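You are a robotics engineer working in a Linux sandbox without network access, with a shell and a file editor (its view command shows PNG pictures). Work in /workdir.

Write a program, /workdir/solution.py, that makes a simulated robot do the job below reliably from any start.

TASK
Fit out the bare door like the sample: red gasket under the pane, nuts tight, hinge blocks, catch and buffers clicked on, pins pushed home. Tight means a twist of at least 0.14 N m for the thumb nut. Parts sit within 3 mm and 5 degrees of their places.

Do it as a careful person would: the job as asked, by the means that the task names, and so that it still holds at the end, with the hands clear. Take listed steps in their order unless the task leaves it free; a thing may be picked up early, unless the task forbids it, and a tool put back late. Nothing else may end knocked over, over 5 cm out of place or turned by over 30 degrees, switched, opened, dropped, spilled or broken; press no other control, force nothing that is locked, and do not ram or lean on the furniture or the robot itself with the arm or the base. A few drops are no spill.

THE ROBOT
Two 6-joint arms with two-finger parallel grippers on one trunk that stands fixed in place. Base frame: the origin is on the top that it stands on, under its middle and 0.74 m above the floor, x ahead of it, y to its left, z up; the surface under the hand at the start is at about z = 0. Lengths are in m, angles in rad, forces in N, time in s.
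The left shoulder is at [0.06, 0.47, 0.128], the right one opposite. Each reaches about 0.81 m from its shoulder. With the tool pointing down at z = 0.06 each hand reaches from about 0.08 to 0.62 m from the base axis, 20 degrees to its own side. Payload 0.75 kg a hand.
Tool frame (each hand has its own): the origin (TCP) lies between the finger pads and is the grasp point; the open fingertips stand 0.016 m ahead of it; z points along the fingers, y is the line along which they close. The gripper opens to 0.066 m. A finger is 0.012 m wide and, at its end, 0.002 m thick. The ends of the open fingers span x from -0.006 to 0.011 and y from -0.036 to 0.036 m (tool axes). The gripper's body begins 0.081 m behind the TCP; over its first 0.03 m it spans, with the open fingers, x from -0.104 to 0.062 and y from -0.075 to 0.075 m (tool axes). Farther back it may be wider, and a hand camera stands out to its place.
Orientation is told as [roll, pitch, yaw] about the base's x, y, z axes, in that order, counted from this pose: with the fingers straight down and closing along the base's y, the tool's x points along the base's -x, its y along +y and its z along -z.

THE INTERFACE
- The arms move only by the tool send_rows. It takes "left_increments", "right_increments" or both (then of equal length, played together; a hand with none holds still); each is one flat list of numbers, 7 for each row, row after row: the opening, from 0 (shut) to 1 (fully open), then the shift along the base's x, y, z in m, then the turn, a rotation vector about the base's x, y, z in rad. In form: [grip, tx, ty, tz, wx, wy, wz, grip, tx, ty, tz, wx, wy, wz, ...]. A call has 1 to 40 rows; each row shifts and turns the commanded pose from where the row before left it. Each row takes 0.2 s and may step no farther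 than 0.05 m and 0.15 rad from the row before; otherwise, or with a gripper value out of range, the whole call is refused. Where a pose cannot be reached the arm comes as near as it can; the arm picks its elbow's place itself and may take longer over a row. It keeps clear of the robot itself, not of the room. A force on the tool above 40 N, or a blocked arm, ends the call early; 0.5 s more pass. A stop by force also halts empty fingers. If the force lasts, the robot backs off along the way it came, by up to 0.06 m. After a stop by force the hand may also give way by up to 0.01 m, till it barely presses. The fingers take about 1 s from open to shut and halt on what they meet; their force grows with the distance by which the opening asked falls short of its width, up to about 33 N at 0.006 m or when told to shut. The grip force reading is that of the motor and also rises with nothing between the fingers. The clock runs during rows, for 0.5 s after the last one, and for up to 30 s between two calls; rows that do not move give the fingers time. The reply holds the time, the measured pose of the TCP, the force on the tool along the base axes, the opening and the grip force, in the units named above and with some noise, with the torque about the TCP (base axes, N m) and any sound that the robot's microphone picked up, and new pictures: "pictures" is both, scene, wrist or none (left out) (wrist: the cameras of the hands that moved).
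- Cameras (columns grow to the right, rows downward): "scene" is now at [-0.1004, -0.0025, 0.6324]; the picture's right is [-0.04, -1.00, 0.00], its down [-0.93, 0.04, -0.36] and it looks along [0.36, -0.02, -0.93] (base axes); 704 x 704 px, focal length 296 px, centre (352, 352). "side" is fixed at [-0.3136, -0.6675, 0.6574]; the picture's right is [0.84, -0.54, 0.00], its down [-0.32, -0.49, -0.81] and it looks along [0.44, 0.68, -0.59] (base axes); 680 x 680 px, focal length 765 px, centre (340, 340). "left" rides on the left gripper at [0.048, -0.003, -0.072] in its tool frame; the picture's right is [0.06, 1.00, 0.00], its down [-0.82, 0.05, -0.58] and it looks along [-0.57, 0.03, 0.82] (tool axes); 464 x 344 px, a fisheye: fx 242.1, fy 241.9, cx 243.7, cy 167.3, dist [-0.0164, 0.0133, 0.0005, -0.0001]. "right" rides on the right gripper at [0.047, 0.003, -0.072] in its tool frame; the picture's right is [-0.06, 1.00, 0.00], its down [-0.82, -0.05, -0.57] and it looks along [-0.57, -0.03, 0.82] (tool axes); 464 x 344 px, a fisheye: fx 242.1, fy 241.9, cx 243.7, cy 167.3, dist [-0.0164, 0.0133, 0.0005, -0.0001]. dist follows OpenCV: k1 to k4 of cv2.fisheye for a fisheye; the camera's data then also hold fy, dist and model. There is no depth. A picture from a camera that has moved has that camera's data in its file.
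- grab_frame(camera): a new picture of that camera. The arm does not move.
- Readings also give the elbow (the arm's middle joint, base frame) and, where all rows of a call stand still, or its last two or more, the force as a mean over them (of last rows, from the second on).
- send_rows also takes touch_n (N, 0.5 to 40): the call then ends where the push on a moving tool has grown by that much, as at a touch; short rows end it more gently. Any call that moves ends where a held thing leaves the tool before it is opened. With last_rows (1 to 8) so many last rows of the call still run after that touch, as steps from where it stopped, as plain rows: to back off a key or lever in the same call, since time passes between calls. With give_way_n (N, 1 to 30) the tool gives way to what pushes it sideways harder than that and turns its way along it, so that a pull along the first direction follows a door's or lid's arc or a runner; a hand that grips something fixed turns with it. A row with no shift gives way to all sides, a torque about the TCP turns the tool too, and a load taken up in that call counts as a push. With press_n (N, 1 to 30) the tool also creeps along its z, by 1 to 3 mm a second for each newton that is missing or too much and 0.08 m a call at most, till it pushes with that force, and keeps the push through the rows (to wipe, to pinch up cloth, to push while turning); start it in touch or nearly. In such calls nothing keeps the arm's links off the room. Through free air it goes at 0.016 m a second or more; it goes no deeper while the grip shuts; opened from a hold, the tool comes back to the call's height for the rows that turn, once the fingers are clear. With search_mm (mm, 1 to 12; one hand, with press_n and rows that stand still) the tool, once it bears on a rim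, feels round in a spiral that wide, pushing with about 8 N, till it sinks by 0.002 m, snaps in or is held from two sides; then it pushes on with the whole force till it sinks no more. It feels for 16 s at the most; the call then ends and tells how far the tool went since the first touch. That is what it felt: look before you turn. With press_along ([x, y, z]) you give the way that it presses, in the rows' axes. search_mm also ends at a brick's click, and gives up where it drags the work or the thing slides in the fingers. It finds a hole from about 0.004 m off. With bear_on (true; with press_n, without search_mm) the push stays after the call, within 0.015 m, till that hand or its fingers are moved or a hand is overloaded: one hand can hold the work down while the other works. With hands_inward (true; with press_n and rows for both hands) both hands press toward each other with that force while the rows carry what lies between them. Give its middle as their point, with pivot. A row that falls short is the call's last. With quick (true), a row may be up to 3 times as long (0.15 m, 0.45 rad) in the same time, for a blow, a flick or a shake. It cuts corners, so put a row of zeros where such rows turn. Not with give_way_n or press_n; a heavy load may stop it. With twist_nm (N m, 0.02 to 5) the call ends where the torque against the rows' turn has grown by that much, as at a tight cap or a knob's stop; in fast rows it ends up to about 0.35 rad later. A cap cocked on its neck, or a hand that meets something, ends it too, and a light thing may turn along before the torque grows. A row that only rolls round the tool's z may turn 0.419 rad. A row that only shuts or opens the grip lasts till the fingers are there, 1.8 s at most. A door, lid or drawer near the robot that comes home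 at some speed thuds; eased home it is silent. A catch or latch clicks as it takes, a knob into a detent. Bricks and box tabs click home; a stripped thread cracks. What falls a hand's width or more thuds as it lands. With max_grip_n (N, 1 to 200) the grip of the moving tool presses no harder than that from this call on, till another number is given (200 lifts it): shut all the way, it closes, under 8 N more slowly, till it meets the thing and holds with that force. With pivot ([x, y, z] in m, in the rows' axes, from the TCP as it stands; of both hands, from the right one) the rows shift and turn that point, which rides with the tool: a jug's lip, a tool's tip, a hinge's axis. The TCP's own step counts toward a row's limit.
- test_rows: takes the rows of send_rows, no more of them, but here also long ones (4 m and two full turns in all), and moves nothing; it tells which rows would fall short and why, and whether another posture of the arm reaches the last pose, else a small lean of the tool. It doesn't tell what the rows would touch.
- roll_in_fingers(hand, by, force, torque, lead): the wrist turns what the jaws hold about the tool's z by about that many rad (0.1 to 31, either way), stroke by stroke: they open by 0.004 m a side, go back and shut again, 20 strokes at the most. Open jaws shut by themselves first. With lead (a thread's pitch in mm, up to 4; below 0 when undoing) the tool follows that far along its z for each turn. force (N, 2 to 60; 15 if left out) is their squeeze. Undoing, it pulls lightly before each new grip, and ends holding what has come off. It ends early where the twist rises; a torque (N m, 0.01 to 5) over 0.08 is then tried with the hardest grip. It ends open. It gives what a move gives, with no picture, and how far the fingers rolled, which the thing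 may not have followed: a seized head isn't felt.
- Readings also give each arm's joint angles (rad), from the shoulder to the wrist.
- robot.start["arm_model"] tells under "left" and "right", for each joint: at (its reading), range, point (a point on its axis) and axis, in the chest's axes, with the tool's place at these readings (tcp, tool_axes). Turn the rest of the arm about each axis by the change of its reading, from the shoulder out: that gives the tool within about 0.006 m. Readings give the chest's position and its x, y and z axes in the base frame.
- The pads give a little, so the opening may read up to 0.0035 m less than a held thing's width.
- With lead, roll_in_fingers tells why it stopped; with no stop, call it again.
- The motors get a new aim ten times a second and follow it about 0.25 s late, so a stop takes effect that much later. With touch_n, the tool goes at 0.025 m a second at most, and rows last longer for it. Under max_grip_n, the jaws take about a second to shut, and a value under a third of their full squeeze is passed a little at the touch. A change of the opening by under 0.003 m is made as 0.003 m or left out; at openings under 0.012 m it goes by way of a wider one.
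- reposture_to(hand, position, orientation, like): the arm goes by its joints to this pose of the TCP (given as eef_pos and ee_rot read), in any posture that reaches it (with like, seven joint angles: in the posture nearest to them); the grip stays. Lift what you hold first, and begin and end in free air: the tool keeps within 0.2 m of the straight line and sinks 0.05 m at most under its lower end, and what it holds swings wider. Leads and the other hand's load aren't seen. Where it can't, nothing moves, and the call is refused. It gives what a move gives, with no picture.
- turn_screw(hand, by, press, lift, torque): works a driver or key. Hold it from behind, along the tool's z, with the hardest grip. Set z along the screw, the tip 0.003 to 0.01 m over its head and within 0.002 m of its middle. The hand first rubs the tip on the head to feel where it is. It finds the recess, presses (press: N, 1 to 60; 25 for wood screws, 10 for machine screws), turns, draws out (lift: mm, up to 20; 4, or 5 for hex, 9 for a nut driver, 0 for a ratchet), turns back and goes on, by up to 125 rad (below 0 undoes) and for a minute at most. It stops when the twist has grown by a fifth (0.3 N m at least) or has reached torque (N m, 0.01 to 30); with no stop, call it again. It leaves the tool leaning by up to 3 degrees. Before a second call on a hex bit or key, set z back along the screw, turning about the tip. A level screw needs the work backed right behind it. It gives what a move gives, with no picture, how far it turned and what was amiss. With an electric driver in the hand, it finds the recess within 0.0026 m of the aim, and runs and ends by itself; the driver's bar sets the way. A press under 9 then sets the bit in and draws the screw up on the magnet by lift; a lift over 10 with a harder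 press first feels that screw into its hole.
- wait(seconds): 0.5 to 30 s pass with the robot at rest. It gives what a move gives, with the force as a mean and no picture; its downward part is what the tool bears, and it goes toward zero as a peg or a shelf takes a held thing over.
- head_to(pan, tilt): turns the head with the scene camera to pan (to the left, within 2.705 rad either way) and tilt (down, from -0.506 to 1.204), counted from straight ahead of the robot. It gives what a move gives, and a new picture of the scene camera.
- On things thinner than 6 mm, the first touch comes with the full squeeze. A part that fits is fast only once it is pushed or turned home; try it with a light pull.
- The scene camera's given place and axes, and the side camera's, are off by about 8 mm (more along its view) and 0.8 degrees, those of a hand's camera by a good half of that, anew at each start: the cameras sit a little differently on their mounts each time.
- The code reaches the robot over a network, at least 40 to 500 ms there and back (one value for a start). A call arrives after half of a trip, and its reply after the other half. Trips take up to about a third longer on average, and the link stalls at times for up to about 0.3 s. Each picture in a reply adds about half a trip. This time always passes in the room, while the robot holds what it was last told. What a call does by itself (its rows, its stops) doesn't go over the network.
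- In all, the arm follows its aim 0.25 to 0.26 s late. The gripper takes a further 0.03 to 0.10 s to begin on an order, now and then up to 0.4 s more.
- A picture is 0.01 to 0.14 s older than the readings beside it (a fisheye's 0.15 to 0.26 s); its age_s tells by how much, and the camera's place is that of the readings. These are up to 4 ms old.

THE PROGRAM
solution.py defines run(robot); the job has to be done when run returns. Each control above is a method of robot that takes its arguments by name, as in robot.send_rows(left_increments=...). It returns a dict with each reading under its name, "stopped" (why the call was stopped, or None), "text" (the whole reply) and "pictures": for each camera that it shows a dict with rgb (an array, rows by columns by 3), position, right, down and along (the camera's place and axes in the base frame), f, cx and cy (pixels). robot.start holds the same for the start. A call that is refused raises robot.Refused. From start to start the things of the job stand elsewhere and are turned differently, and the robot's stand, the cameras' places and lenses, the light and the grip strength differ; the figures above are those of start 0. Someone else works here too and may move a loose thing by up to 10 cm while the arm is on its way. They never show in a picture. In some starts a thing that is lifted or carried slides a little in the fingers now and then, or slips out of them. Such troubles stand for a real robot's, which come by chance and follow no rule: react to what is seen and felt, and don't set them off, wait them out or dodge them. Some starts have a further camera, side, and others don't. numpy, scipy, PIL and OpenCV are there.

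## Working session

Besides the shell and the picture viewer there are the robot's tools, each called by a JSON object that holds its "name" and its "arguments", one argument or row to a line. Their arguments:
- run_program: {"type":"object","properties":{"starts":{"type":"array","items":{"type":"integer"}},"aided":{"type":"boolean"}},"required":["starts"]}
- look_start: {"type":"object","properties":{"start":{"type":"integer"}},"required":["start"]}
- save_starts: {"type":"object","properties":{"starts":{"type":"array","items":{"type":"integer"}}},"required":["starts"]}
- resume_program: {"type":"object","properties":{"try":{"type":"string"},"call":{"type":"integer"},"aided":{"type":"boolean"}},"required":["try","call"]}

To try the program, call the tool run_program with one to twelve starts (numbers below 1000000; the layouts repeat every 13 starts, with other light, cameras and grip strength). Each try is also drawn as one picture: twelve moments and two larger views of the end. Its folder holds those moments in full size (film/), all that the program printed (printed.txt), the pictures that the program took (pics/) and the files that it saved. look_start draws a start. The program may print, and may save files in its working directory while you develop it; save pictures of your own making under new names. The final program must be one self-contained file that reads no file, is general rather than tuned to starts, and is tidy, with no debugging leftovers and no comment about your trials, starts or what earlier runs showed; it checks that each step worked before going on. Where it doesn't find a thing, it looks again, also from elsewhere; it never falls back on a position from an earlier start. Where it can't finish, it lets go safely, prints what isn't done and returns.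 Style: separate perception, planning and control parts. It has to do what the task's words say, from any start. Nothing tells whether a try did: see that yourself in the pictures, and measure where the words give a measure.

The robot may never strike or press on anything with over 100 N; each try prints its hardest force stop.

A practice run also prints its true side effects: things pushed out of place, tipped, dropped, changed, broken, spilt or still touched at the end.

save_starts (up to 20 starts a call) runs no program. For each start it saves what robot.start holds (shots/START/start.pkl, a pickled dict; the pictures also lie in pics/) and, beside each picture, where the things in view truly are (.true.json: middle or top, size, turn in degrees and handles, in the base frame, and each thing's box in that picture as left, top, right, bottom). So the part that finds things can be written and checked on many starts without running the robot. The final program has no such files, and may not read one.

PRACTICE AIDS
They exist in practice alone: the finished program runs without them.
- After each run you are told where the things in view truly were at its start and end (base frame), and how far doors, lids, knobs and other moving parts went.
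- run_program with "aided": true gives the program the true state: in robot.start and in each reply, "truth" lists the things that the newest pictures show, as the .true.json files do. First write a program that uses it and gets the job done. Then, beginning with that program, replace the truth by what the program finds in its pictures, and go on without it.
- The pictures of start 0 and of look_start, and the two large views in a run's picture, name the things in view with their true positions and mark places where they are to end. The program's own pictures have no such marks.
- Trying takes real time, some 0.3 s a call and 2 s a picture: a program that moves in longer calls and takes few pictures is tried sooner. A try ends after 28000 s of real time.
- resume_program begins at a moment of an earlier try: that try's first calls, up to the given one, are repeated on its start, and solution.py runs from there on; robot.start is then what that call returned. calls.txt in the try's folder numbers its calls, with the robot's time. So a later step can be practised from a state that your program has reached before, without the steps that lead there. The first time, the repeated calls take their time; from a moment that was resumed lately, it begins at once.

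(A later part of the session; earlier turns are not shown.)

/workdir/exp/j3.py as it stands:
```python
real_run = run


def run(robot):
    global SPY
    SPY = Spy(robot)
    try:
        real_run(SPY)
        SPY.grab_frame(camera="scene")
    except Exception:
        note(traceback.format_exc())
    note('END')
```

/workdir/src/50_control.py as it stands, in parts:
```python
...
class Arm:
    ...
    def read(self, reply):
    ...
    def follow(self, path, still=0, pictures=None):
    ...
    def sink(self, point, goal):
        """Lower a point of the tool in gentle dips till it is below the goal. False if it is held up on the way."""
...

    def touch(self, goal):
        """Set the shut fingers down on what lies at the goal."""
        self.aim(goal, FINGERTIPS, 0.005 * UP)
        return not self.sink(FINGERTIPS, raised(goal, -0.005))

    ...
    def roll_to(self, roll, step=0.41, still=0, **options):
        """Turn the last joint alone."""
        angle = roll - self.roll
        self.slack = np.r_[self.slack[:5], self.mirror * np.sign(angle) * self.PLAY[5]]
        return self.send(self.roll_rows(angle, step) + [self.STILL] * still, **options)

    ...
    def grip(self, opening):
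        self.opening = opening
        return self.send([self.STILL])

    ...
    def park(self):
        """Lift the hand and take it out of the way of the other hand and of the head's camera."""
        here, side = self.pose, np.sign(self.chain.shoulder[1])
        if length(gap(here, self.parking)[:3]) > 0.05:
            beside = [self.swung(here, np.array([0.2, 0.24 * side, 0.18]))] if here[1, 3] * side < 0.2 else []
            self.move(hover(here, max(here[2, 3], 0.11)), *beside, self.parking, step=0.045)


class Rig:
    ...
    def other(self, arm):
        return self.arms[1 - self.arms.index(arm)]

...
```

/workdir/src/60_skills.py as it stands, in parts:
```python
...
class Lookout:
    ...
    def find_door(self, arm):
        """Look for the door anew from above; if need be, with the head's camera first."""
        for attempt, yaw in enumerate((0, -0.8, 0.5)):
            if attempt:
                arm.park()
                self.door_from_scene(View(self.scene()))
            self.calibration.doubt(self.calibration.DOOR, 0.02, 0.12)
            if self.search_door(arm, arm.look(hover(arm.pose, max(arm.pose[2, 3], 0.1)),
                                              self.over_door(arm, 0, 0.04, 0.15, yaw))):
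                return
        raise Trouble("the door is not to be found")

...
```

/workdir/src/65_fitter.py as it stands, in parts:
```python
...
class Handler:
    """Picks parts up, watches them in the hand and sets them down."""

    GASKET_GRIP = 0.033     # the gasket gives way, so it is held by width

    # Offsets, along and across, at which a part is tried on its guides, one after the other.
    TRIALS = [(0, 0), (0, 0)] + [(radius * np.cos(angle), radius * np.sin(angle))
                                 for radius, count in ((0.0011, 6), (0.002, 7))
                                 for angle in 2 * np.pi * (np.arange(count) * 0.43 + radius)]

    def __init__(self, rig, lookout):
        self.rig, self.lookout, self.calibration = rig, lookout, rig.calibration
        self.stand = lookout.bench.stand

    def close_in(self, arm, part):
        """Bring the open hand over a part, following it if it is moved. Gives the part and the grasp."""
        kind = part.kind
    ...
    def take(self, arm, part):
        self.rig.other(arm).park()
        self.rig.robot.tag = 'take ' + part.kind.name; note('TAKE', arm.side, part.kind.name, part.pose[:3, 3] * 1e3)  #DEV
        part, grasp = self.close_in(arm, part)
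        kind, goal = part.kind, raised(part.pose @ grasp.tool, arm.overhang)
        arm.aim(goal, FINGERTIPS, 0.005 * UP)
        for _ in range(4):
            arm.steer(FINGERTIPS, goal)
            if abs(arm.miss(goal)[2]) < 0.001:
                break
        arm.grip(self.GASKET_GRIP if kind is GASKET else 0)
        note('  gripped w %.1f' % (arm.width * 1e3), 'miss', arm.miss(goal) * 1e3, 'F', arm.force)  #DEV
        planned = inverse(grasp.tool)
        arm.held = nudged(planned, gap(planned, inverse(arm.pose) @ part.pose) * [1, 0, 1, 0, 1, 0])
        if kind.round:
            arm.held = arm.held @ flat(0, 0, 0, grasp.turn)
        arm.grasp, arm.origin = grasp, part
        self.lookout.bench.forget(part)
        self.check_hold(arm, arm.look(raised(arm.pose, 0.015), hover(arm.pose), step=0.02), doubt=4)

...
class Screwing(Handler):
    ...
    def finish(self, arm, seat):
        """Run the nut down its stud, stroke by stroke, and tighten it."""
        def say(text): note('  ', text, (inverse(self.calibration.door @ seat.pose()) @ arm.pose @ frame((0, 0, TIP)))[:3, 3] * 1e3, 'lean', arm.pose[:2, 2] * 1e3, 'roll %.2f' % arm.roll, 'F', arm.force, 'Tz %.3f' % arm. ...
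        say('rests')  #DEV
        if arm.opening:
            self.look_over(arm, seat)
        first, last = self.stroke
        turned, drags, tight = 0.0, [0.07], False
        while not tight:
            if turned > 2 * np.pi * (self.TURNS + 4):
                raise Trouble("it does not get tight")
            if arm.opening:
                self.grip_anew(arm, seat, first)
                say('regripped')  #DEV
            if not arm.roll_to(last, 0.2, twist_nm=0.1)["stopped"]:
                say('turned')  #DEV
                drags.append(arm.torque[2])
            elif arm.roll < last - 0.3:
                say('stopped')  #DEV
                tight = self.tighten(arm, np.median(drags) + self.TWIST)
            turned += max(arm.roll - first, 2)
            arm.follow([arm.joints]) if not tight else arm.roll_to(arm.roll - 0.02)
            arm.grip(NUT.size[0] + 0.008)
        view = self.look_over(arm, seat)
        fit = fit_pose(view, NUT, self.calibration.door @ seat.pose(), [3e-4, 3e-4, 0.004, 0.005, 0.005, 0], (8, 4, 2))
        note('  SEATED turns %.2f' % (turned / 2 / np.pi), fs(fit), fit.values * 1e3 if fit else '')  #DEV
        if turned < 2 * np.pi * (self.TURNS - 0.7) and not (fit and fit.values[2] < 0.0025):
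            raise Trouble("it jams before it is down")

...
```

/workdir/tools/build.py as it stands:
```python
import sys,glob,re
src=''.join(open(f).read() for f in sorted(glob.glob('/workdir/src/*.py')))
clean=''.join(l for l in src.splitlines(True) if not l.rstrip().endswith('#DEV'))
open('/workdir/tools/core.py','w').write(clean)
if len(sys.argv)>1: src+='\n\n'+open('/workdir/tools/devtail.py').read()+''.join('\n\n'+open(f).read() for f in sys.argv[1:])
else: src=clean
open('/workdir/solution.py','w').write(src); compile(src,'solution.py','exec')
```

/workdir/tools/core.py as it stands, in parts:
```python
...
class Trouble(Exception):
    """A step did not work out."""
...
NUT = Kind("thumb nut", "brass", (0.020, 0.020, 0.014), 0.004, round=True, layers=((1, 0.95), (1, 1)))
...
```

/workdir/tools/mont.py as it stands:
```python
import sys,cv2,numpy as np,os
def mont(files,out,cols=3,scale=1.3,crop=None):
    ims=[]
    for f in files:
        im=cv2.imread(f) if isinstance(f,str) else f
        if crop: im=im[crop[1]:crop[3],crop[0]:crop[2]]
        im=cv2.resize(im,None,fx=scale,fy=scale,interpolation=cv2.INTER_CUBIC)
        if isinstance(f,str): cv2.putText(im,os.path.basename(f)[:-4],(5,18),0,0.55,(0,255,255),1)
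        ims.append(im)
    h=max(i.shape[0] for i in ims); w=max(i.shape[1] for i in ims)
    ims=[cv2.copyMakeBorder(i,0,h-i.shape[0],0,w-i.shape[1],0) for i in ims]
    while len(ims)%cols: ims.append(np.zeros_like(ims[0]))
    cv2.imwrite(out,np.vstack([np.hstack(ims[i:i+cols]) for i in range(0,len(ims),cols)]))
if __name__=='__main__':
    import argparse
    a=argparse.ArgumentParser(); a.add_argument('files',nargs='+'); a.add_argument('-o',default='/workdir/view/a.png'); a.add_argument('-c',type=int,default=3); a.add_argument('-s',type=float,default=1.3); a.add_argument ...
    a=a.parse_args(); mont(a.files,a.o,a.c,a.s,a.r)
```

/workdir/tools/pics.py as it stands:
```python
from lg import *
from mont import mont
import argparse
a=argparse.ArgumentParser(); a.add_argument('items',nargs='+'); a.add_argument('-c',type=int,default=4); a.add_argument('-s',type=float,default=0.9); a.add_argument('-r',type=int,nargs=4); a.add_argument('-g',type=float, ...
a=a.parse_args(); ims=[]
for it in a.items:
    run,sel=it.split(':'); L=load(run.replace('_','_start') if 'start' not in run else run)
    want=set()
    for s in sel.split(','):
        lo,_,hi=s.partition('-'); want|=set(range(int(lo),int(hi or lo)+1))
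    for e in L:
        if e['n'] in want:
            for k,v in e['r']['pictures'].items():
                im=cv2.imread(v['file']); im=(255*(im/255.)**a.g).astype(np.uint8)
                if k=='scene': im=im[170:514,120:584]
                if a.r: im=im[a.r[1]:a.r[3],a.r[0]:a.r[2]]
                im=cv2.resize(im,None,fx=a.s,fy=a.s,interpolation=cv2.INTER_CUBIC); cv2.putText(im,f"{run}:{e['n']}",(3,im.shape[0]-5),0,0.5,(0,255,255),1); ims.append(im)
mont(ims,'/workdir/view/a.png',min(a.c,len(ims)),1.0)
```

```bash
cd /workdir; python3 - <<'E'
def sub(f,a,b,n=1):
    s=open(f).read(); assert s.count(a)>=1,(f,a); open(f,'w').write(s.replace(a,b) if n==0 else s.replace(a,b,n))
f='src/65_fitter.py'
sub(f,'''    TRIALS = [(0, 0), (0, 0)] + [(radius * np.cos(angle), radius * np.sin(angle))
                                 for radius, count in ((0.0011, 6), (0.002, 7))
                                 for angle in 2 * np.pi * (np.arange(count) * 0.43 + radius)]''',
'''    TRIALS = [(0, 0)] * 3 + [(radius * np.cos(angle), radius * np.sin(angle))
                             for radius, count in ((0.0011, 6), (0.002, 7))
                             for angle in 2 * np.pi * 0.43 * np.arange(count)]''')
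sub(f,"arm.grasp, arm.origin = grasp, part","arm.grasp, arm.origin = grasp, replace(part, pose=arm.pose @ arm.held)")
sub(f,'''        turned, drags, tight = 0.0, [0.07], False
        while not tight:
            if turned > 2 * np.pi * (self.TURNS + 4):
                raise Trouble("it does not get tight")
            if arm.opening:''','''        turned, drags, tight = 0.0, [0.07], False
        for _ in range(int(2 * np.pi * (self.TURNS + 4) / (last - first))):
            if arm.opening:''')
sub(f,'''            turned += max(arm.roll - first, 2)
            arm.follow([arm.joints]) if not tight else arm.roll_to(arm.roll - 0.02)
            arm.grip(NUT.size[0] + 0.008)
''','''            turned += arm.roll - first
            arm.ease_off()
            arm.grip(NUT.size[0] + 0.008)
            if tight:
                break
        else:
            raise Trouble("it does not get tight")
''')
sub('src/50_control.py','''    def touch(self, goal):''','''    def ease_off(self):
        """Take back what the hand presses with after sink."""
        self.follow([self.joints])

    def touch(self, goal):''')
sub('src/60_skills.py','''        for attempt, yaw in enumerate((0, -0.8, 0.5)):''','''        self.rig.other(arm).park()
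        for attempt, yaw in enumerate((0, -0.8, 0.5)):''')
E
python3 tools/build.py exp/j3.py; ./py tools/lint.py | tail -3
```

```text
unused: ['START', 'truth']
long lines: [596, 837, 931, 1103, 1290, 1366, 1974, 1998, 2006, 2008, 2015]
```

{"name": "run_program", "arguments": {
  "starts": [2,20,21,22,23,24,26,27],
  "aided": true
}}

```text
start 2: the program ran to its end; ended at 1502 s after 1032 calls; force stops 0; side effects: none; picture: runs/011_start2/film.png
truly, at the start (base frame, m): bare housing door middle [0.177, 0.019, 0.016], turned -70.0 degrees; window gasket middle [0.174, 0.273, 0.018], turned -97.0 degrees; laser window pane middle [0.257, 0.262, 0.019], turned -97.0 degrees; glazing bar middle [0.005, 0.163, 0.004], turned -100.0 degrees; glazing bar middle [0.092, 0.256, 0.004], turned -95.0 degrees; hinge pin middle [0.291, -0.256, 0.02], turned 118.0 degrees; hinge pin middle [0.332, -0.25, 0.02], turned 106.0 degrees; thumb nut middle [0.03, -0.164, 0.007], turned -88.0 degrees; thumb nut middle [0.004, -0.247, 0.007], turned -105.0 degrees; thumb nut middle [0.06, -0.219, 0.007], turned -75.0 degrees; thumb nut middle [-0.013, -0.293, 0.007], turned -64.0 degrees; hinge block middle [0.202, -0.168, 0.016], turned -113.0 degrees; hinge block middle [0.216, -0.302, 0.016], turned -86.0 degrees; magnetic catch middle [0.169, -0.273, 0.009], turned -75.0 degrees; rubber buffer middle [0.018, -0.079, 0.009], turned -99.0 degrees; rubber buffer middle [0.122, -0.178, 0.009], turned -109.0 degrees
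truly, at the end (base frame, m): bare housing door middle [0.138, -0.033, 0.016], turned -89.0 degrees; window gasket middle [0.139, -0.033, 0.004], turned -89.0 degrees; laser window pane middle [0.139, -0.033, 0.009], turned -89.0 degrees; glazing bar middle [0.169, -0.032, 0.016], turned -89.0 degrees; glazing bar middle [0.108, -0.034, 0.016], turned -89.0 degrees; hinge pin middle [0.291, -0.256, 0.02], turned 118.0 degrees; hinge pin middle [0.332, -0.25, 0.02], turned 106.0 degrees; thumb nut middle [0.108, -0.07, 0.027], turned -105.0 degrees; thumb nut middle [0.168, 0.004, 0.027], turned -7.0 degrees; thumb nut middle [0.197, -0.092, 0.009], turned -25.0 degrees; thumb nut middle [0.17, -0.068, 0.027], turned -14.0 degrees; hinge block middle [0.201, -0.171, 0.016], turned -109.0 degrees; hinge block middle [0.216, -0.302, 0.016], turned -86.0 degrees; magnetic catch middle [0.169, -0.273, 0.009], turned -75.0 degrees; rubber buffer middle [0.018, -0.079, 0.009], turned -99.0 degrees; rubber buffer middle [0.122, -0.178, 0.009], turned -109.0 degrees
The thumb nut at (36, 31) mm on the door: it does not get tight.
The thumb nut at (36, 31) mm on the door: it is not on its stud.
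The thumb nut at (36, 31) mm on the door: the thumb nut is not where it was seen.
The thumb nut at (-36, 31) mm on the door: it does not get tight.
The thumb nut at (-36, 31) mm on the door: it is not on its stud.
The thumb nut at (-36, 31) mm on the door: the thumb nut is not where it was seen.
The thumb nut at (-36, 31) mm on the door: the thumb nut is not where it was seen.
The thumb nut at (-36, 31) mm on the door: the thumb nut is not where it was seen.
The thumb nut at (-36, 31) mm on the door: the thumb nut is not where it was seen.
The thumb nut at (-36, 31) mm on the door: the thumb nut is not where it was seen.
Stopped: the thumb nut at (-36, 31) mm on the door could not be fitted.
Not done: thumb nut at (-36, 31) mm on the door; thumb nut at (-36, -31) mm on the door; hinge block at (-98, 52) mm on the door; hinge block at (98, 52) mm on the door; catch at (0, -57) mm on the door; buffer at (104, 0) mm on the door; buffer at (104, -52) mm on the door; buffer at (-104, 0) mm on the door; buffer at (-104, -52) mm on the door; hinge pin at (-80, 52) mm on the door; hinge pin at (80, 52) mm on the door

start 20: the program ran to its end; ended at 926 s after 650 calls; force stops 0; side effects: none; picture: runs/011_start20/film.png
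truly, at the start (base frame, m): bare housing door middle [0.217, 0.053, 0.016], turned -79.0 degrees; window gasket middle [0.211, 0.304, 0.018], turned -79.0 degrees; laser window pane middle [0.293, 0.32, 0.019], turned -79.0 degrees; glazing bar middle [0.005, 0.224, 0.004], turned -88.0 degrees; glazing bar middle [0.046, 0.191, 0.004], turned -92.0 degrees; hinge pin middle [0.284, -0.216, 0.02], turned 107.0 degrees; hinge pin middle [0.325, -0.218, 0.02], turned 95.0 degrees; thumb nut middle [0.02, -0.096, 0.007], turned -90.0 degrees; thumb nut middle [0.061, -0.215, 0.007], turned -86.0 degrees; thumb nut middle [-0.017, -0.194, 0.007], turned -90.0 degrees; thumb nut middle [0.057, -0.268, 0.007], turned -93.0 degrees; hinge block middle [0.171, -0.15, 0.016], turned -99.0 degrees; hinge block middle [0.134, -0.157, 0.016], turned -99.0 degrees; magnetic catch middle [0.203, -0.335, 0.009], turned -111.0 degrees; rubber buffer middle [0.058, -0.15, 0.009], turned -94.0 degrees; rubber buffer middle [0.139, -0.246, 0.009], turned -118.0 degrees
truly, at the end (base frame, m): bare housing door middle [0.2, 0.022, 0.016], turned -78.0 degrees; window gasket middle [0.201, 0.022, 0.004], turned -78.0 degrees; laser window pane middle [0.201, 0.022, 0.009], turned -78.0 degrees; glazing bar middle [0.169, 0.016, 0.016], turned -78.0 degrees; glazing bar middle [0.23, 0.029, 0.016], turned -78.0 degrees; hinge pin middle [0.284, -0.216, 0.02], turned 107.0 degrees; hinge pin middle [0.325, -0.218, 0.02], turned 95.0 degrees; thumb nut middle [0.02, -0.096, 0.007], turned -90.0 degrees; thumb nut middle [0.177, -0.02, 0.031], turned 29.0 degrees; thumb nut middle [0.238, -0.007, 0.027], turned -14.0 degrees; thumb nut middle [0.056, -0.272, 0.007], turned -106.0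 degrees; hinge block middle [0.171, -0.15, 0.016], turned -99.0 degrees; hinge block middle [0.134, -0.157, 0.016], turned -99.0 degrees; magnetic catch middle [0.203, -0.335, 0.009], turned -111.0 degrees; rubber buffer middle [0.058, -0.15, 0.009], turned -94.0 degrees; rubber buffer middle [0.139, -0.246, 0.009], turned -118.0 degrees
The thumb nut at (36, -31) mm on the door: it is not on its stud.
The thumb nut at (36, -31) mm on the door: the thumb nut is not where it was seen.
The thumb nut at (36, -31) mm on the door: it does not go in.
The thumb nut at (36, -31) mm on the door: it does not go in.
The thumb nut at (36, -31) mm on the door: it does not go in.
The thumb nut at (36, -31) mm on the door: it does not go in.
The thumb nut at (36, -31) mm on the door: it does not go in.
Stopped: the thumb nut at (36, -31) mm on the door could not be fitted.
Not done: thumb nut at (36, -31) mm on the door; thumb nut at (-36, 31) mm on the door; thumb nut at (-36, -31) mm on the door; hinge block at (-98, 52) mm on the door; hinge block at (98, 52) mm on the door; catch at (0, -57) mm on the door; buffer at (104, 0) mm on the door; buffer at (104, -52) mm on the door; buffer at (-104, 0) mm on the door; buffer at (-104, -52) mm on the door; hinge pin at (-80, 52) mm on the door; hinge pin at (80, 52) mm on the door

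start 21: the program ran to its end; ended at 1102 s after 762 calls; force stops 0; side effects: none; picture: runs/011_start21/film.png
truly, at the start (base frame, m): bare housing door middle [0.201, 0.033, 0.016], turned -122.0 degrees; window gasket middle [0.194, 0.303, 0.018], turned -108.0 degrees; laser window pane middle [0.273, 0.277, 0.019], turned -108.0 degrees; glazing bar middle [0.01, 0.211, 0.004], turned -107.0 degrees; glazing bar middle [0.077, 0.305, 0.004], turned -102.0 degrees; hinge pin middle [0.259, -0.259, 0.02], turned 86.0 degrees; hinge pin middle [0.296, -0.276, 0.02], turned 74.0 degrees; thumb nut middle [0.022, -0.103, 0.007], turned -103.0 degrees; thumb nut middle [0.119, -0.151, 0.007], turned -70.0 degrees; thumb nut middle [0.033, -0.255, 0.007], turned -81.0 degrees; thumb nut middle [0.016, -0.294, 0.007], turned -91.0 degrees; hinge block middle [0.153, -0.22, 0.016], turned -57.0 degrees; hinge block middle [0.172, -0.275, 0.016], turned -67.0 degrees; magnetic catch middle [0.184, -0.348, 0.009], turned -64.0 degrees; rubber buffer middle [0.192, -0.171, 0.009], turned -74.0 degrees; rubber buffer middle [-0.017, -0.18, 0.009], turned -113.0 degrees
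truly, at the end (base frame, m): bare housing door middle [0.177, 0.022, 0.016], turned -121.0 degrees; window gasket middle [0.177, 0.022, 0.004], turned -121.0 degrees; laser window pane middle [0.178, 0.022, 0.009], turned -121.0 degrees; glazing bar middle [0.203, 0.006, 0.016], turned -121.0 degrees; glazing bar middle [0.151, 0.038, 0.016], turned -121.0 degrees; hinge pin middle [0.259, -0.259, 0.02], turned 86.0 degrees; hinge pin middle [0.296, -0.276, 0.02], turned 74.0 degrees; thumb nut middle [0.022, -0.103, 0.007], turned -103.0 degrees; thumb nut middle [0.12, -0.155, 0.007], turned -66.0 degrees; thumb nut middle [0.132, 0.007, 0.031], turned -81.0 degrees; thumb nut middle [0.185, -0.025, 0.027], turned -10.0 degrees; hinge block middle [0.153, -0.22, 0.016], turned -57.0 degrees; hinge block middle [0.172, -0.275, 0.016], turned -67.0 degrees; magnetic catch middle [0.184, -0.348, 0.009], turned -64.0 degrees; rubber buffer middle [0.192, -0.171, 0.009], turned -74.0 degrees; rubber buffer middle [-0.017, -0.18, 0.009], turned -113.0 degrees
The pane at (0, 0) mm on the door: it does not lie in its place.
The thumb nut at (36, -31) mm on the door: it is not on its stud.
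The thumb nut at (36, -31) mm on the door: the thumb nut is not where it was seen.
The thumb nut at (36, -31) mm on the door: it does not go in.
The thumb nut at (36, -31) mm on the door: it does not go in.
The thumb nut at (36, -31) mm on the door: it does not go in.
The thumb nut at (36, -31) mm on the door: it does not go in.
The thumb nut at (36, -31) mm on the door: it does not go in.
Stopped: the thumb nut at (36, -31) mm on the door could not be fitted.
Not done: thumb nut at (36, -31) mm on the door; thumb nut at (-36, 31) mm on the door; thumb nut at (-36, -31) mm on the door; hinge block at (-98, 52) mm on the door; hinge block at (98, 52) mm on the door; catch at (0, -57) mm on the door; buffer at (104, 0) mm on the door; buffer at (104, -52) mm on the door; buffer at (-104, 0) mm on the door; buffer at (-104, -52) mm on the door; hinge pin at (-80, 52) mm on the door; hinge pin at (80, 52) mm on the door

start 22: the program ran to its end; ended at 1469 s after 769 calls; force stops 0; side effects: none; picture: runs/011_start22/film.png
truly, at the start (base frame, m): bare housing door middle [0.194, 0.028, 0.016], turned -82.0 degrees; window gasket middle [0.218, 0.357, 0.018], turned -97.0 degrees; laser window pane middle [0.302, 0.347, 0.019], turned -97.0 degrees; glazing bar middle [-0.017, 0.337, 0.004], turned -96.0 degrees; glazing bar middle [0.068, 0.259, 0.004], turned -60.0 degrees; hinge pin middle [0.277, -0.197, 0.02], turned 89.0 degrees; hinge pin middle [0.315, -0.211, 0.02], turned 77.0 degrees; thumb nut middle [0.043, -0.085, 0.007], turned -72.0 degrees; thumb nut middle [0.029, -0.158, 0.007], turned -73.0 degrees; thumb nut middle [0.008, -0.213, 0.007], turned -117.0 degrees; thumb nut middle [0.032, -0.255, 0.007], turned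 -84.0 degrees; hinge block middle [0.147, -0.147, 0.016], turned -105.0 degrees; hinge block middle [0.173, -0.195, 0.016], turned -98.0 degrees; magnetic catch middle [0.263, -0.339, 0.009], turned -59.0 degrees; rubber buffer middle [-0.005, -0.091, 0.009], turned -122.0 degrees; rubber buffer middle [0.091, -0.156, 0.009], turned -101.0 degrees
truly, at the end (base frame, m): bare housing door middle [0.189, 0.011, 0.016], turned -83.0 degrees; window gasket middle [0.189, 0.011, 0.004], turned -83.0 degrees; laser window pane middle [0.189, 0.011, 0.009], turned -83.0 degrees; glazing bar middle [0.22, 0.014, 0.016], turned 96.0 degrees; glazing bar middle [0.158, 0.007, 0.016], turned -83.0 degrees; hinge pin middle [0.179, 0.015, 0.017], turned -3.0 degrees; hinge pin middle [0.194, -0.019, 0.017], turned -16.0 degrees; thumb nut middle [0.154, 0.043, 0.027], turned 55.0 degrees; thumb nut middle [0.215, 0.05, 0.027], turned -104.0 degrees; thumb nut middle [0.162, -0.029, 0.027], turned 66.0 degrees; thumb nut middle [0.224, -0.021, 0.027], turned 19.0 degrees; hinge block middle [0.252, -0.08, 0.018], turned -83.0 degrees; hinge block middle [0.229, 0.114, 0.018], turned -83.0 degrees; magnetic catch middle [0.132, 0.004, 0.011], turned -83.0 degrees; rubber buffer middle [0.177, 0.114, 0.011], turned 115.0 degrees; rubber buffer middle [0.15, -0.099, 0.011], turned -33.0 degrees
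The hinge pin at (-80, 52) mm on the door: the hinge pin is not where it was seen.
The hinge pin at (-80, 52) mm on the door: the hinge pin is not where it was seen.
The hinge pin at (-80, 52) mm on the door: the hinge pin is not where it was seen.
The hinge pin at (-80, 52) mm on the door: the hinge pin is not where it was seen.
The hinge pin at (-80, 52) mm on the door: the hinge pin is not where it was seen.
The hinge pin at (-80, 52) mm on the door: the hinge pin is not where it was seen.
The hinge pin at (-80, 52) mm on the door: the hinge pin is not where it was seen.
Stopped: the hinge pin at (-80, 52) mm on the door could not be fitted.
Not done: hinge pin at (-80, 52) mm on the door; hinge pin at (80, 52) mm on the door

start 23: the program ran to its end; ended at 811 s after 427 calls; force stops 1, the hardest at 45 N; side effects: none; picture: runs/011_start23/film.png
truly, at the start (base frame, m): bare housing door middle [0.184, 0.044, 0.016], turned -115.0 degrees; window gasket middle [0.205, 0.355, 0.018], turned -83.0 degrees; laser window pane middle [0.288, 0.366, 0.019], turned -83.0 degrees; glazing bar middle [-0.008, 0.319, 0.004], turned -92.0 degrees; glazing bar middle [0.082, 0.286, 0.004], turned -50.0 degrees; hinge pin middle [0.246, -0.182, 0.02], turned 123.0 degrees; hinge pin middle [0.286, -0.173, 0.02], turned 111.0 degrees; thumb nut middle [0.038, -0.145, 0.007], turned -95.0 degrees; thumb nut middle [0.006, -0.191, 0.007], turned -92.0 degrees; thumb nut middle [0.055, -0.247, 0.007], turned -55.0 degrees; thumb nut middle [0.029, -0.291, 0.007], turned -106.0 degrees; hinge block middle [0.177, -0.163, 0.016], turned -85.0 degrees; hinge block middle [0.163, -0.227, 0.016], turned -112.0 degrees; magnetic catch middle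 [0.275, -0.313, 0.009], turned -65.0 degrees; rubber buffer middle [-0.004, -0.121, 0.009], turned -57.0 degrees; rubber buffer middle [0.116, -0.158, 0.009], turned -114.0 degrees
truly, at the end (base frame, m): bare housing door middle [0.196, 0.129, 0.016], turned 24.0 degrees; window gasket middle [0.197, 0.128, 0.004], turned 24.0 degrees; laser window pane middle [0.196, 0.129, 0.009], turned 24.0 degrees; glazing bar middle [0.209, 0.1, 0.016], turned 24.0 degrees; glazing bar middle [0.185, 0.157, 0.016], turned 24.0 degrees; hinge pin middle [0.246, -0.182, 0.02], turned 123.0 degrees; hinge pin middle [0.286, -0.173, 0.02], turned 111.0 degrees; thumb nut middle [0.176, 0.086, 0.031], turned -51.0 degrees; thumb nut middle [0.217, 0.172, 0.027], turned 151.0 degrees; thumb nut middle [0.151, 0.143, 0.027], turned -70.0 degrees; thumb nut middle [0.242, 0.115, 0.027], turned -172.0 degrees; hinge block middle [0.177, -0.163, 0.016], turned -85.0 degrees; hinge block middle [0.163, -0.227, 0.016], turned -112.0 degrees; magnetic catch middle [0.275, -0.313, 0.009], turned -65.0 degrees; rubber buffer middle [-0.004, -0.121, 0.009], turned -57.0 degrees; rubber buffer middle [0.116, -0.158, 0.009], turned -114.0 degrees
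The thumb nut at (-36, -31) mm on the door: the right hand was stopped: stopped in row 3 (right hand): the held thing left the tool; the commanded pose is now the measured one.
The thumb nut at (-36, -31) mm on the door: the right hand was stopped: stopped in row 3 (right hand): the force on the tool passed its limit at 45 N (the readings are from after the stop); the commanded pose is now the measured one.
The thumb nut at (-36, -31) mm on the door: the right hand cannot get there.
The thumb nut at (-36, -31) mm on the door: the right hand cannot get there.
The thumb nut at (-36, -31) mm on the door: the right hand cannot get there.
The thumb nut at (-36, -31) mm on the door: the right hand cannot get there.
The thumb nut at (-36, -31) mm on the door: the right hand cannot get there.
Stopped: the thumb nut at (-36, -31) mm on the door could not be fitted.
Not done: thumb nut at (-36, -31) mm on the door; hinge block at (-98, 52) mm on the door; hinge block at (98, 52) mm on the door; catch at (0, -57) mm on the door; buffer at (104, 0) mm on the door; buffer at (104, -52) mm on the door; buffer at (-104, 0) mm on the door; buffer at (-104, -52) mm on the door; hinge pin at (-80, 52) mm on the door; hinge pin at (80, 52) mm on the door

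start 24: the program ran to its end; ended at 1144 s after 827 calls; force stops 0; side effects: none; picture: runs/011_start24/film.png
truly, at the start (base frame, m): bare housing door middle [0.166, 0.041, 0.016], turned -73.0 degrees; window gasket middle [0.195, 0.307, 0.018], turned -61.0 degrees; laser window pane middle [0.269, 0.348, 0.019], turned -61.0 degrees; glazing bar middle [-0.008, 0.219, 0.004], turned -86.0 degrees; glazing bar middle [0.051, 0.32, 0.004], turned -106.0 degrees; hinge pin middle [0.247, -0.197, 0.02], turned 106.0 degrees; hinge pin middle [0.288, -0.2, 0.02], turned 94.0 degrees; thumb nut middle [-0.016, -0.152, 0.007], turned -109.0 degrees; thumb nut middle [0.049, -0.13, 0.007], turned -111.0 degrees; thumb nut middle [0.027, -0.219, 0.007], turned -93.0 degrees; thumb nut middle [-0.012, -0.25, 0.007], turned -73.0 degrees; hinge block middle [0.132, -0.176, 0.016], turned -104.0 degrees; hinge block middle [0.185, -0.136, 0.016], turned -116.0 degrees; magnetic catch middle [0.036, -0.313, 0.009], turned -65.0 degrees; rubber buffer middle [0.177, -0.2, 0.009], turned -124.0 degrees; rubber buffer middle [0.078, -0.186, 0.009], turned -74.0 degrees
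truly, at the end (base frame, m): bare housing door middle [0.17, 0.061, 0.016], turned -76.0 degrees; window gasket middle [0.17, 0.061, 0.004], turned -76.0 degrees; laser window pane middle [0.169, 0.061, 0.009], turned -76.0 degrees; glazing bar middle [0.2, 0.069, 0.016], turned -76.0 degrees; glazing bar middle [0.139, 0.054, 0.016], turned -76.0 degrees; hinge pin middle [0.247, -0.197, 0.02], turned 106.0 degrees; hinge pin middle [0.288, -0.2, 0.02], turned 94.0 degrees; thumb nut middle [-0.016, -0.152, 0.007], turned -109.0 degrees; thumb nut middle [0.148, 0.018, 0.027], turned 69.0 degrees; thumb nut middle [0.208, 0.034, 0.027], turned 19.0 degrees; thumb nut middle [-0.012, -0.253, 0.007], turned -74.0 degrees; hinge block middle [0.132, -0.176, 0.016], turned -104.0 degrees; hinge block middle [0.185, -0.136, 0.016], turned -116.0 degrees; magnetic catch middle [0.036, -0.313, 0.009], turned -65.0 degrees; rubber buffer middle [0.177, -0.2, 0.009], turned -124.0 degrees; rubber buffer middle [0.078, -0.186, 0.009], turned -74.0 degrees
The thumb nut at (36, 31) mm on the door: the right hand cannot get there.
The thumb nut at (36, 31) mm on the door: the right hand cannot get there.
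The thumb nut at (36, 31) mm on the door: the right hand cannot get there.
The thumb nut at (36, 31) mm on the door: the right hand cannot get there.
The thumb nut at (36, 31) mm on the door: the right hand cannot get there.
The thumb nut at (36, -31) mm on the door: it is not on its stud.
The thumb nut at (36, -31) mm on the door: the thumb nut is not where it was seen.
The thumb nut at (36, -31) mm on the door: it does not go in.
The thumb nut at (36, -31) mm on the door: it does not go in.
The thumb nut at (36, -31) mm on the door: it does not go in.
The thumb nut at (36, -31) mm on the door: it does not go in.
The thumb nut at (36, -31) mm on the door: it does not go in.
Stopped: the thumb nut at (36, -31) mm on the door could not be fitted.
Not done: thumb nut at (36, -31) mm on the door; thumb nut at (-36, 31) mm on the door; thumb nut at (-36, -31) mm on the door; hinge block at (-98, 52) mm on the door; hinge block at (98, 52) mm on the door; catch at (0, -57) mm on the door; buffer at (104, 0) mm on the door; buffer at (104, -52) mm on the door; buffer at (-104, 0) mm on the door; buffer at (-104, -52) mm on the door; hinge pin at (-80, 52) mm on the door; hinge pin at (80, 52) mm on the door

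start 26: the program ran to its end; ended at 1390 s after 873 calls; force stops 2, the hardest at 54 N; side effects: none; picture: runs/011_start26/film.png
truly, at the start (base frame, m): bare housing door middle [0.207, -0.029, 0.016], turned -96.0 degrees; window gasket middle [0.308, 0.232, 0.018], turned -62.0 degrees; laser window pane middle [0.382, 0.272, 0.019], turned -62.0 degrees; glazing bar middle [0.019, 0.29, 0.004], turned -99.0 degrees; glazing bar middle [0.138, 0.234, 0.004], turned -97.0 degrees; hinge pin middle [0.297, -0.264, 0.02], turned 106.0 degrees; hinge pin middle [0.339, -0.267, 0.02], turned 94.0 degrees; thumb nut middle [-0.011, -0.111, 0.007], turned -58.0 degrees; thumb nut middle [0.054, -0.254, 0.007], turned -83.0 degrees; thumb nut middle [0.057, -0.203, 0.007], turned -127.0 degrees; thumb nut middle [-0.004, -0.26, 0.007], turned -123.0 degrees; hinge block middle [0.061, -0.106, 0.016], turned -89.0 degrees; hinge block middle [0.161, -0.287, 0.016], turned -116.0 degrees; magnetic catch middle [0.141, -0.368, 0.009], turned -59.0 degrees; rubber buffer middle [0.126, -0.227, 0.009], turned -89.0 degrees; rubber buffer middle [0.102, -0.271, 0.009], turned -64.0 degrees
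truly, at the end (base frame, m): bare housing door middle [0.201, -0.049, 0.016], turned -98.0 degrees; window gasket middle [0.2, -0.049, 0.004], turned -98.0 degrees; laser window pane middle [0.201, -0.05, 0.009], turned -98.0 degrees; glazing bar middle [0.17, -0.045, 0.016], turned -98.0 degrees; glazing bar middle [0.231, -0.054, 0.016], turned -99.0 degrees; hinge pin middle [0.197, -0.055, 0.017], turned 44.0 degrees; hinge pin middle [0.212, -0.057, 0.017], turned -17.0 degrees; thumb nut middle [0.226, -0.089, 0.027], turned -98.0 degrees; thumb nut middle [0.165, -0.08, 0.027], turned 105.0 degrees; thumb nut middle [0.237, -0.018, 0.027], turned 47.0 degrees; thumb nut middle [0.175, -0.009, 0.027], turned 60.0 degrees; hinge block middle [0.266, 0.04, 0.018], turned -98.0 degrees; hinge block middle [0.238, -0.154, 0.018], turned -98.0 degrees; magnetic catch middle [0.144, -0.041, 0.011], turned 82.0 degrees; rubber buffer middle [0.186, -0.152, 0.011], turned 174.0 degrees; rubber buffer middle [0.216, 0.054, 0.011], turned 31.0 degrees
The catch at (0, -57) mm on the door: the catch is out of the right hand's reach.
The catch at (0, -57) mm on the door: the catch is out of the right hand's reach.
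The hinge pin at (-80, 52) mm on the door: the left hand was stopped: stopped in row 18 (left hand): the force on the tool passed its limit at 54 N (the readings are from after the stop); the commanded pose is now the measured one.
The hinge pin at (-80, 52) mm on the door: the left hand was stopped: stopped in row 18 (left hand): the force on the tool passed its limit at 51 N (the readings are from after the stop); the commanded pose is now the measured one.
The hinge pin at (-80, 52) mm on the door: the hinge pin is not where it was seen.
The hinge pin at (-80, 52) mm on the door: the hinge pin is not where it was seen.
The hinge pin at (-80, 52) mm on the door: the hinge pin is not where it was seen.
The hinge pin at (-80, 52) mm on the door: the hinge pin is not where it was seen.
The hinge pin at (-80, 52) mm on the door: the hinge pin is not where it was seen.
Stopped: the hinge pin at (-80, 52) mm on the door could not be fitted.
Not done: hinge pin at (-80, 52) mm on the door; hinge pin at (80, 52) mm on the door

start 27: the program ran to its end; ended at 1575 s after 977 calls; force stops 0; side effects: none; picture: runs/011_start27/film.png
truly, at the start (base frame, m): bare housing door middle [0.194, 0.075, 0.016], turned -111.0 degrees; window gasket middle [0.233, 0.345, 0.018], turned -91.0 degrees; laser window pane middle [0.317, 0.343, 0.019], turned -91.0 degrees; glazing bar middle [0.01, 0.279, 0.004], turned -107.0 degrees; glazing bar middle [0.124, 0.332, 0.004], turned -63.0 degrees; hinge pin middle [0.248, -0.2, 0.02], turned 70.0 degrees; hinge pin middle [0.28, -0.226, 0.02], turned 58.0 degrees; thumb nut middle [0.047, -0.167, 0.007], turned -96.0 degrees; thumb nut middle [0.049, -0.08, 0.007], turned -113.0 degrees; thumb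 nut middle [0.041, -0.209, 0.007], turned -115.0 degrees; thumb nut middle [0.028, -0.311, 0.007], turned -110.0 degrees; hinge block middle [0.236, -0.096, 0.016], turned -83.0 degrees; hinge block middle [0.153, -0.207, 0.016], turned -87.0 degrees; magnetic catch middle [0.149, -0.34, 0.009], turned -97.0 degrees; rubber buffer middle [0.105, -0.095, 0.009], turned -55.0 degrees; rubber buffer middle [0.091, -0.222, 0.009], turned -83.0 degrees
truly, at the end (base frame, m): bare housing door middle [0.161, 0.016, 0.016], turned -118.0 degrees; window gasket middle [0.161, 0.017, 0.004], turned -118.0 degrees; laser window pane middle [0.161, 0.016, 0.009], turned -118.0 degrees; glazing bar middle [0.188, 0.002, 0.016], turned -118.0 degrees; glazing bar middle [0.134, 0.031, 0.016], turned -119.0 degrees; hinge pin middle [0.248, -0.2, 0.02], turned 70.0 degrees; hinge pin middle [0.28, -0.226, 0.02], turned 58.0 degrees; thumb nut middle [0.117, -0.001, 0.027], turned 155.0 degrees; thumb nut middle [0.018, -0.022, 0.007], turned -108.0 degrees; thumb nut middle [0.171, -0.03, 0.027], turned -24.0 degrees; thumb nut middle [0.205, 0.034, 0.027], turned 36.0 degrees; hinge block middle [0.236, -0.096, 0.016], turned -83.0 degrees; hinge block middle [0.153, -0.207, 0.016], turned -87.0 degrees; magnetic catch middle [0.149, -0.34, 0.009], turned -97.0 degrees; rubber buffer middle [0.101, -0.102, 0.009], turned -52.0 degrees; rubber buffer middle [0.091, -0.222, 0.009], turned -83.0 degrees
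The gasket at (0, 0) mm on the door: the left hand was stopped: stopped in row 3 (left hand): the held thing left the tool; the commanded pose is now the measured one.
The gasket at (0, 0) mm on the door: the gasket has left the hand.
The gasket at (0, 0) mm on the door: the gasket is not where it was seen.
The pane at (0, 0) mm on the door: the left hand was stopped: stopped in row 22 (left hand): the held thing left the tool; the commanded pose is now the measured one.
The thumb nut at (36, 31) mm on the door: the thumb nut is not where it was seen.
The thumb nut at (36, -31) mm on the door: it does not get tight.
The thumb nut at (-36, 31) mm on the door: it does not get tight.
The thumb nut at (-36, -31) mm on the door: the thumb nut is not where it was seen.
The thumb nut at (-36, -31) mm on the door: the thumb nut is not where it was seen.
The thumb nut at (-36, -31) mm on the door: the thumb nut is not where it was seen.
The thumb nut at (-36, -31) mm on the door: the thumb nut is not where it was seen.
The thumb nut at (-36, -31) mm on the door: the thumb nut is not where it was seen.
The thumb nut at (-36, -31) mm on the door: the thumb nut is not where it was seen.
The thumb nut at (-36, -31) mm on the door: the thumb nut is not where it was seen.
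Stopped: the thumb nut at (-36, -31) mm on the door could not be fitted.
Not done: thumb nut at (-36, -31) mm on the door; hinge block at (-98, 52) mm on the door; hinge block at (98, 52) mm on the door; catch at (0, -57) mm on the door; buffer at (104, 0) mm on the door; buffer at (104, -52) mm on the door; buffer at (-104, 0) mm on the door; buffer at (-104, -52) mm on the door; hinge pin at (-80, 52) mm on the door; hinge pin at (80, 52) mm on the door
```

```bash
cd /workdir; awk '/TAKE.*thumb nut/{n++} n==2' runs/011_start20/notes.txt | grep -v "door ok" | cut -c1-175 | head -40; echo; awk '/TAKE.*thumb nut/{n++} n==2' runs/011_start21/notes.txt | grep -v "door ok" | cut -c1-175 | sed -n 12,40p
```

```text
[215 378s] TAKE right thumb nut [  56.0 -220.5    0.0]
[217 382s]   locate thumb nut mat sur 0 share 1.00 9/9 3/3 5/5 9/9 8/8 8/8 8/8 [-0.2  0.0  0.0  0.0  0.0  0.0]
[218 382s]   grasp turn 180 lean 0.0 crowd 0.00 1
[219 384s]   locate thumb nut mat sur 0 share 1.00 7/7 3/3 9/9 8/8 8/8 10/10 [-0.1 -0.3  0.0  0.0  0.0  0.0]
[222 388s]   gripped w 18.9 miss [-0.2 -0.7  0.8 -3.1  7.8 -7.0] F [ 0.5  1.1  4.3]
[223 389s]   held | sur 1 share 1.04 [ 0.9  0.2  0.3 -0.1 -0.0 -0.0] | sur 0 share 1.00 [ 1.9  0.2 -1.1 -0.1 -0.0  0.0] w 18.9
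[224 389s] PLACE right thumb nut at (36, -31) mm on the door
[226 394s]   held | sur 1 share 0.43 [-0.1  0.2 -0.1 -1.1 -0.1  0.0] | sur 1 share 0.48 [-0.0  0.2 -0.4 -1.0  0.1 -0.0] w 18.9
[227 396s]   held | sur 0 share 0.70 [ 0.0  0.1  0.0 -0.4  0.0  0.0] | sur 0 share 0.74 [ 1.2  0.1 -1.5 -0.4 -0.0 -0.0] w 18.9
[229 396s]   stroke -2.85 2.85
[231 400s]   axis error [ 4.9 -4.6  0.2] sway [   -0.1     0.2     5.0     9.5   -13.8 -2620.4]
[232 401s]   held | sur 0 share 0.61 [ 0.1  0.0  0.0 -0.3  0.1 -0.0] | sur 0 share 0.61 [ 0.7  0.0 -0.6 -0.1 -0.0 -0.0] w 18.9
[235 405s]     dip 7.0: 0.98 [-0.1  0.4 -0.4] F [-1.4 -2.8  0.5]
[235 405s]   enter [ 0.0  0.0] at [-0.2 -0.3  8.1] tilt [ 0.7  0.6  0.2] F [-1.4 -2.8  0.5]
[236 406s]     dip 7.0: 0.53 [-0.3  0.1  1.4] F [-2.5 -4.8  6.4]
[237 407s]     dip 7.0: -0.00 [-0.4  0.0  1.4] F [-2.9 -9.8 12.5]
[237 407s]    rests [-0.8 -0.1  5.7] lean [ -6.9 -15.6] roll -2.87 F [-2.9 -9.8 12.5] Tz 0.060 w 18.9
[238 414s]    turned [-1.6 -0.1  3.4] lean [ -4.8 -16.3] roll 2.85 F [-1.2 -4.8 10.8] Tz 0.070 w 18.2
[241 420s]   door REJECTED NONE [ 0.0  0.0  0.0  0.0  0.0  0.0]
[241 420s]     centre [-2.3 -2.1  3.0  7.1 -1.4 -0.0]
[242 421s]     centre [-0.4  1.1 -2.2 16.3 -9.6  3.2]
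[243 422s]     centre [ -0.1   0.8  -2.7  15.2 -11.3   1.2]
[245 424s] TROUBLE it is not on its stud

[348 568s]   held | NONE  | NONE  w 18.7
[352 573s]     dip 6.8: 0.67 [-0.1  0.3  3.1] F [ 0.4 -3.3  3.0]
[353 574s]     dip 6.8: 0.90 [ 0.3  0.4 -3.0] F [ 0.1 -4.2  3.7]
[353 574s]   enter [ 0.0  0.0] at [-0.5  0.0  5.5] tilt [ 6.4 -2.0 -1.1] F [ 0.1 -4.2  3.7]
[354 575s]     dip 6.8: 0.01 [ 0.3  0.4  2.4] F [ 0.4 -6.2 11.3]
[355 576s]     dip 6.8: 0.43 [ 0.5  1.1 -0.5] F [ 0.4 -4.7 14.4]
[355 576s]    rests [-0.5  0.0  7.1] lean [ -3.6 -13.8] roll -2.84 F [ 0.4 -4.7 14.4] Tz -0.060 w 18.3
[356 585s]    turned [-0.5  0.1  3.1] lean [ -2.4 -21.1] roll 2.83 F [ 0.5 -0.3 13.3] Tz 0.090 w 18.3
[359 590s]   door REJECTED NONE [ 0.0  0.0  0.0  0.0  0.0  0.0]
[361 593s]     centre [-1.5  0.1 -3.6 -8.8  6.5  4.5]
[362 594s]     centre [-0.0  1.0 -0.3  1.9 -3.3  4.5]
[363 595s]     centre [-0.1  0.8 -0.0 -0.0 -5.0 -4.6]
[365 597s] TROUBLE it is not on its stud
```

```bash
cd /workdir; ./py tools/pics.py 011_20:227,232,241-251 011_21:359-369 -s 0.9 -c 4 -g 0.9; awk '/TAKE.*thumb nut/{n++} n==1' runs/011_start20/notes.txt | grep -v "door ok" | cut -c1-175 | sed -n 12,60p
```

```text
[157 253s]   held | sur 1 share 0.45 [-0.2  0.1 -0.2 -0.8 -0.5 -0.0] | sur 0 share 0.43 [ 1.1  0.0 -2.1 -0.3 -0.1 -0.0] w 18.2
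[159 255s]     dip 7.0: 0.79 [ 0.7  0.2  1.3] F [ 1.0  0.3  1.0]
[160 256s]     dip 7.0: 0.50 [ 0.4 -0.0 -2.2] F [-0.8 -4.1  6.0]
[160 256s]   enter [ 0.0  0.0] at [-0.2  0.4  6.3] tilt [ 2.6  8.4  2.5] F [-0.8 -4.1  6.0]
[160 256s]    rests [-0.9  1.6  7.4] lean [ 9.8 -0.9] roll -2.83 F [-0.8 -4.1  6.0] Tz -0.080 w 18.5
[161 265s]    turned [-1.5  0.2  6.5] lean [ 5.1 -1.3] roll 2.83 F [ 1.7 -1.1  5.6] Tz 0.100 w 18.5
[164 271s]     centre [ 1.2 -0.2  2.3 13.2 -0.3 -0.0]
[165 272s]     centre [ 1.1  0.1  2.2 16.9  4.5 -5.0]
[166 273s]     centre [ 0.8  0.3  2.1 18.9  5.4 -5.1]
[168 275s]    regripped [-0.4  0.8  2.2] lean [ 14.2 -16.2] roll -2.82 F [-1.4 -6.0  0.7] Tz 0.070 w 18.5
[169 284s]    turned [-0.2  0.4  2.3] lean [ 13.3 -15.9] roll 2.83 F [-1.5 -3.0  0.6] Tz 0.230 w 18.5
[172 289s]     centre [-3.1 -0.6  2.1 12.3 15.5 -0.0]
[173 290s]     centre [-1.4 -1.0  2.4 11.3  7.5  2.7]
[174 291s]     centre [ 2.4  2.0  2.1 22.9 -8.1 -4.0]
[176 294s]    regripped [-0.9  0.6  2.3] lean [ 6.6 -9.3] roll -2.84 F [ 0.7 -0.2 -0.4] Tz 0.140 w 18.5
[177 300s]    turned [-0.5 -0.7  2.0] lean [  6.1 -11.8] roll 2.84 F [ 2.7  4.5  0.1] Tz 0.170 w 18.5
[180 306s]     centre [-1.2 -1.5  1.1  9.7  9.4 -0.0]
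[181 307s]     centre [ 0.9  1.6  1.3 24.7 -2.4 -0.8]
[182 308s]     centre [ 0.3 -0.6  1.2 13.5  1.3 -2.3]
[183 309s]    regripped [-0.6  0.8  3.5] lean [  5.1 -15.2] roll -2.84 F [ 1.1  2.2 -0.5] Tz 0.030 w 18.5
[184 316s]    turned [-0.9  0.6  3.2] lean [  5.9 -12.0] roll 2.84 F [ 1.1 -0.5  0.7] Tz 0.090 w 18.5
[187 321s]     centre [-0.5 -0.6  0.8 11.4  8.2 -0.0]
[188 322s]    regripped [-0.4  0.7  3.6] lean [  7.1 -12.7] roll -2.84 F [ 1.7  1.5 -0.1] Tz -0.070 w 18.9
[189 330s]    turned [-0.6  0.1  3.2] lean [  5.7 -13.1] roll 2.84 F [ 0.4  2.4  0.3] Tz 0.100 w 18.5
[192 336s]     centre [ 0.3 -1.2  0.4 10.1  4.4 -0.0]
[193 338s]     centre [-0.4 -0.6  0.4 14.1  9.1  6.1]
[194 339s]    regripped [-0.2  0.3  4.0] lean [  7.8 -15.7] roll -2.84 F [-1.2 -3.6  0.4] Tz 0.100 w 18.9
[195 347s]    turned [ 0.8 -1.1  3.5] lean [  3.1 -21.1] roll 2.85 F [ 0.1 -1.4 -0.2] Tz 0.080 w 18.9
[198 353s]     centre [-1.7 -0.3 -0.6 20.4  8.6 -0.1]
[199 354s]     centre [ 0.6 -2.1 -0.6 10.7 -0.3 -4.1]
[200 355s]     centre [-0.8 -0.9 -0.3 17.3  6.1  1.0]
[202 357s]    regripped [ 2.1 -2.2  4.8] lean [ -5.3 -33.5] roll -2.84 F [-0.9 -1.3  0.4] Tz -0.010 w 18.9
[203 365s]   > send_rows STOP:stopped in row 21 (right hand): the torque grew by the amount asked; the commanded pose is now the measured one stopped in row 21 (right hand): t
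[203 365s]    stopped [ 3.2 -0.3  4.7] lean [ -7.6 -33.8] roll 0.99 F [-0.4 -0.9  0.7] Tz -0.170 w 18.5
[212 374s]    tight [ 210.0  190.0  230.0  230.0  270.0  210.0  260.0  310.0  360.0] target 0.300
[215 378s]   SEATED turns 6.09 sur 2 share 1.00 8/8 9/9 4/4 2/2 9/9 8/8 8/8 [-0.4  0.1 -1.6 -0.4 -1.3  0.0]
```

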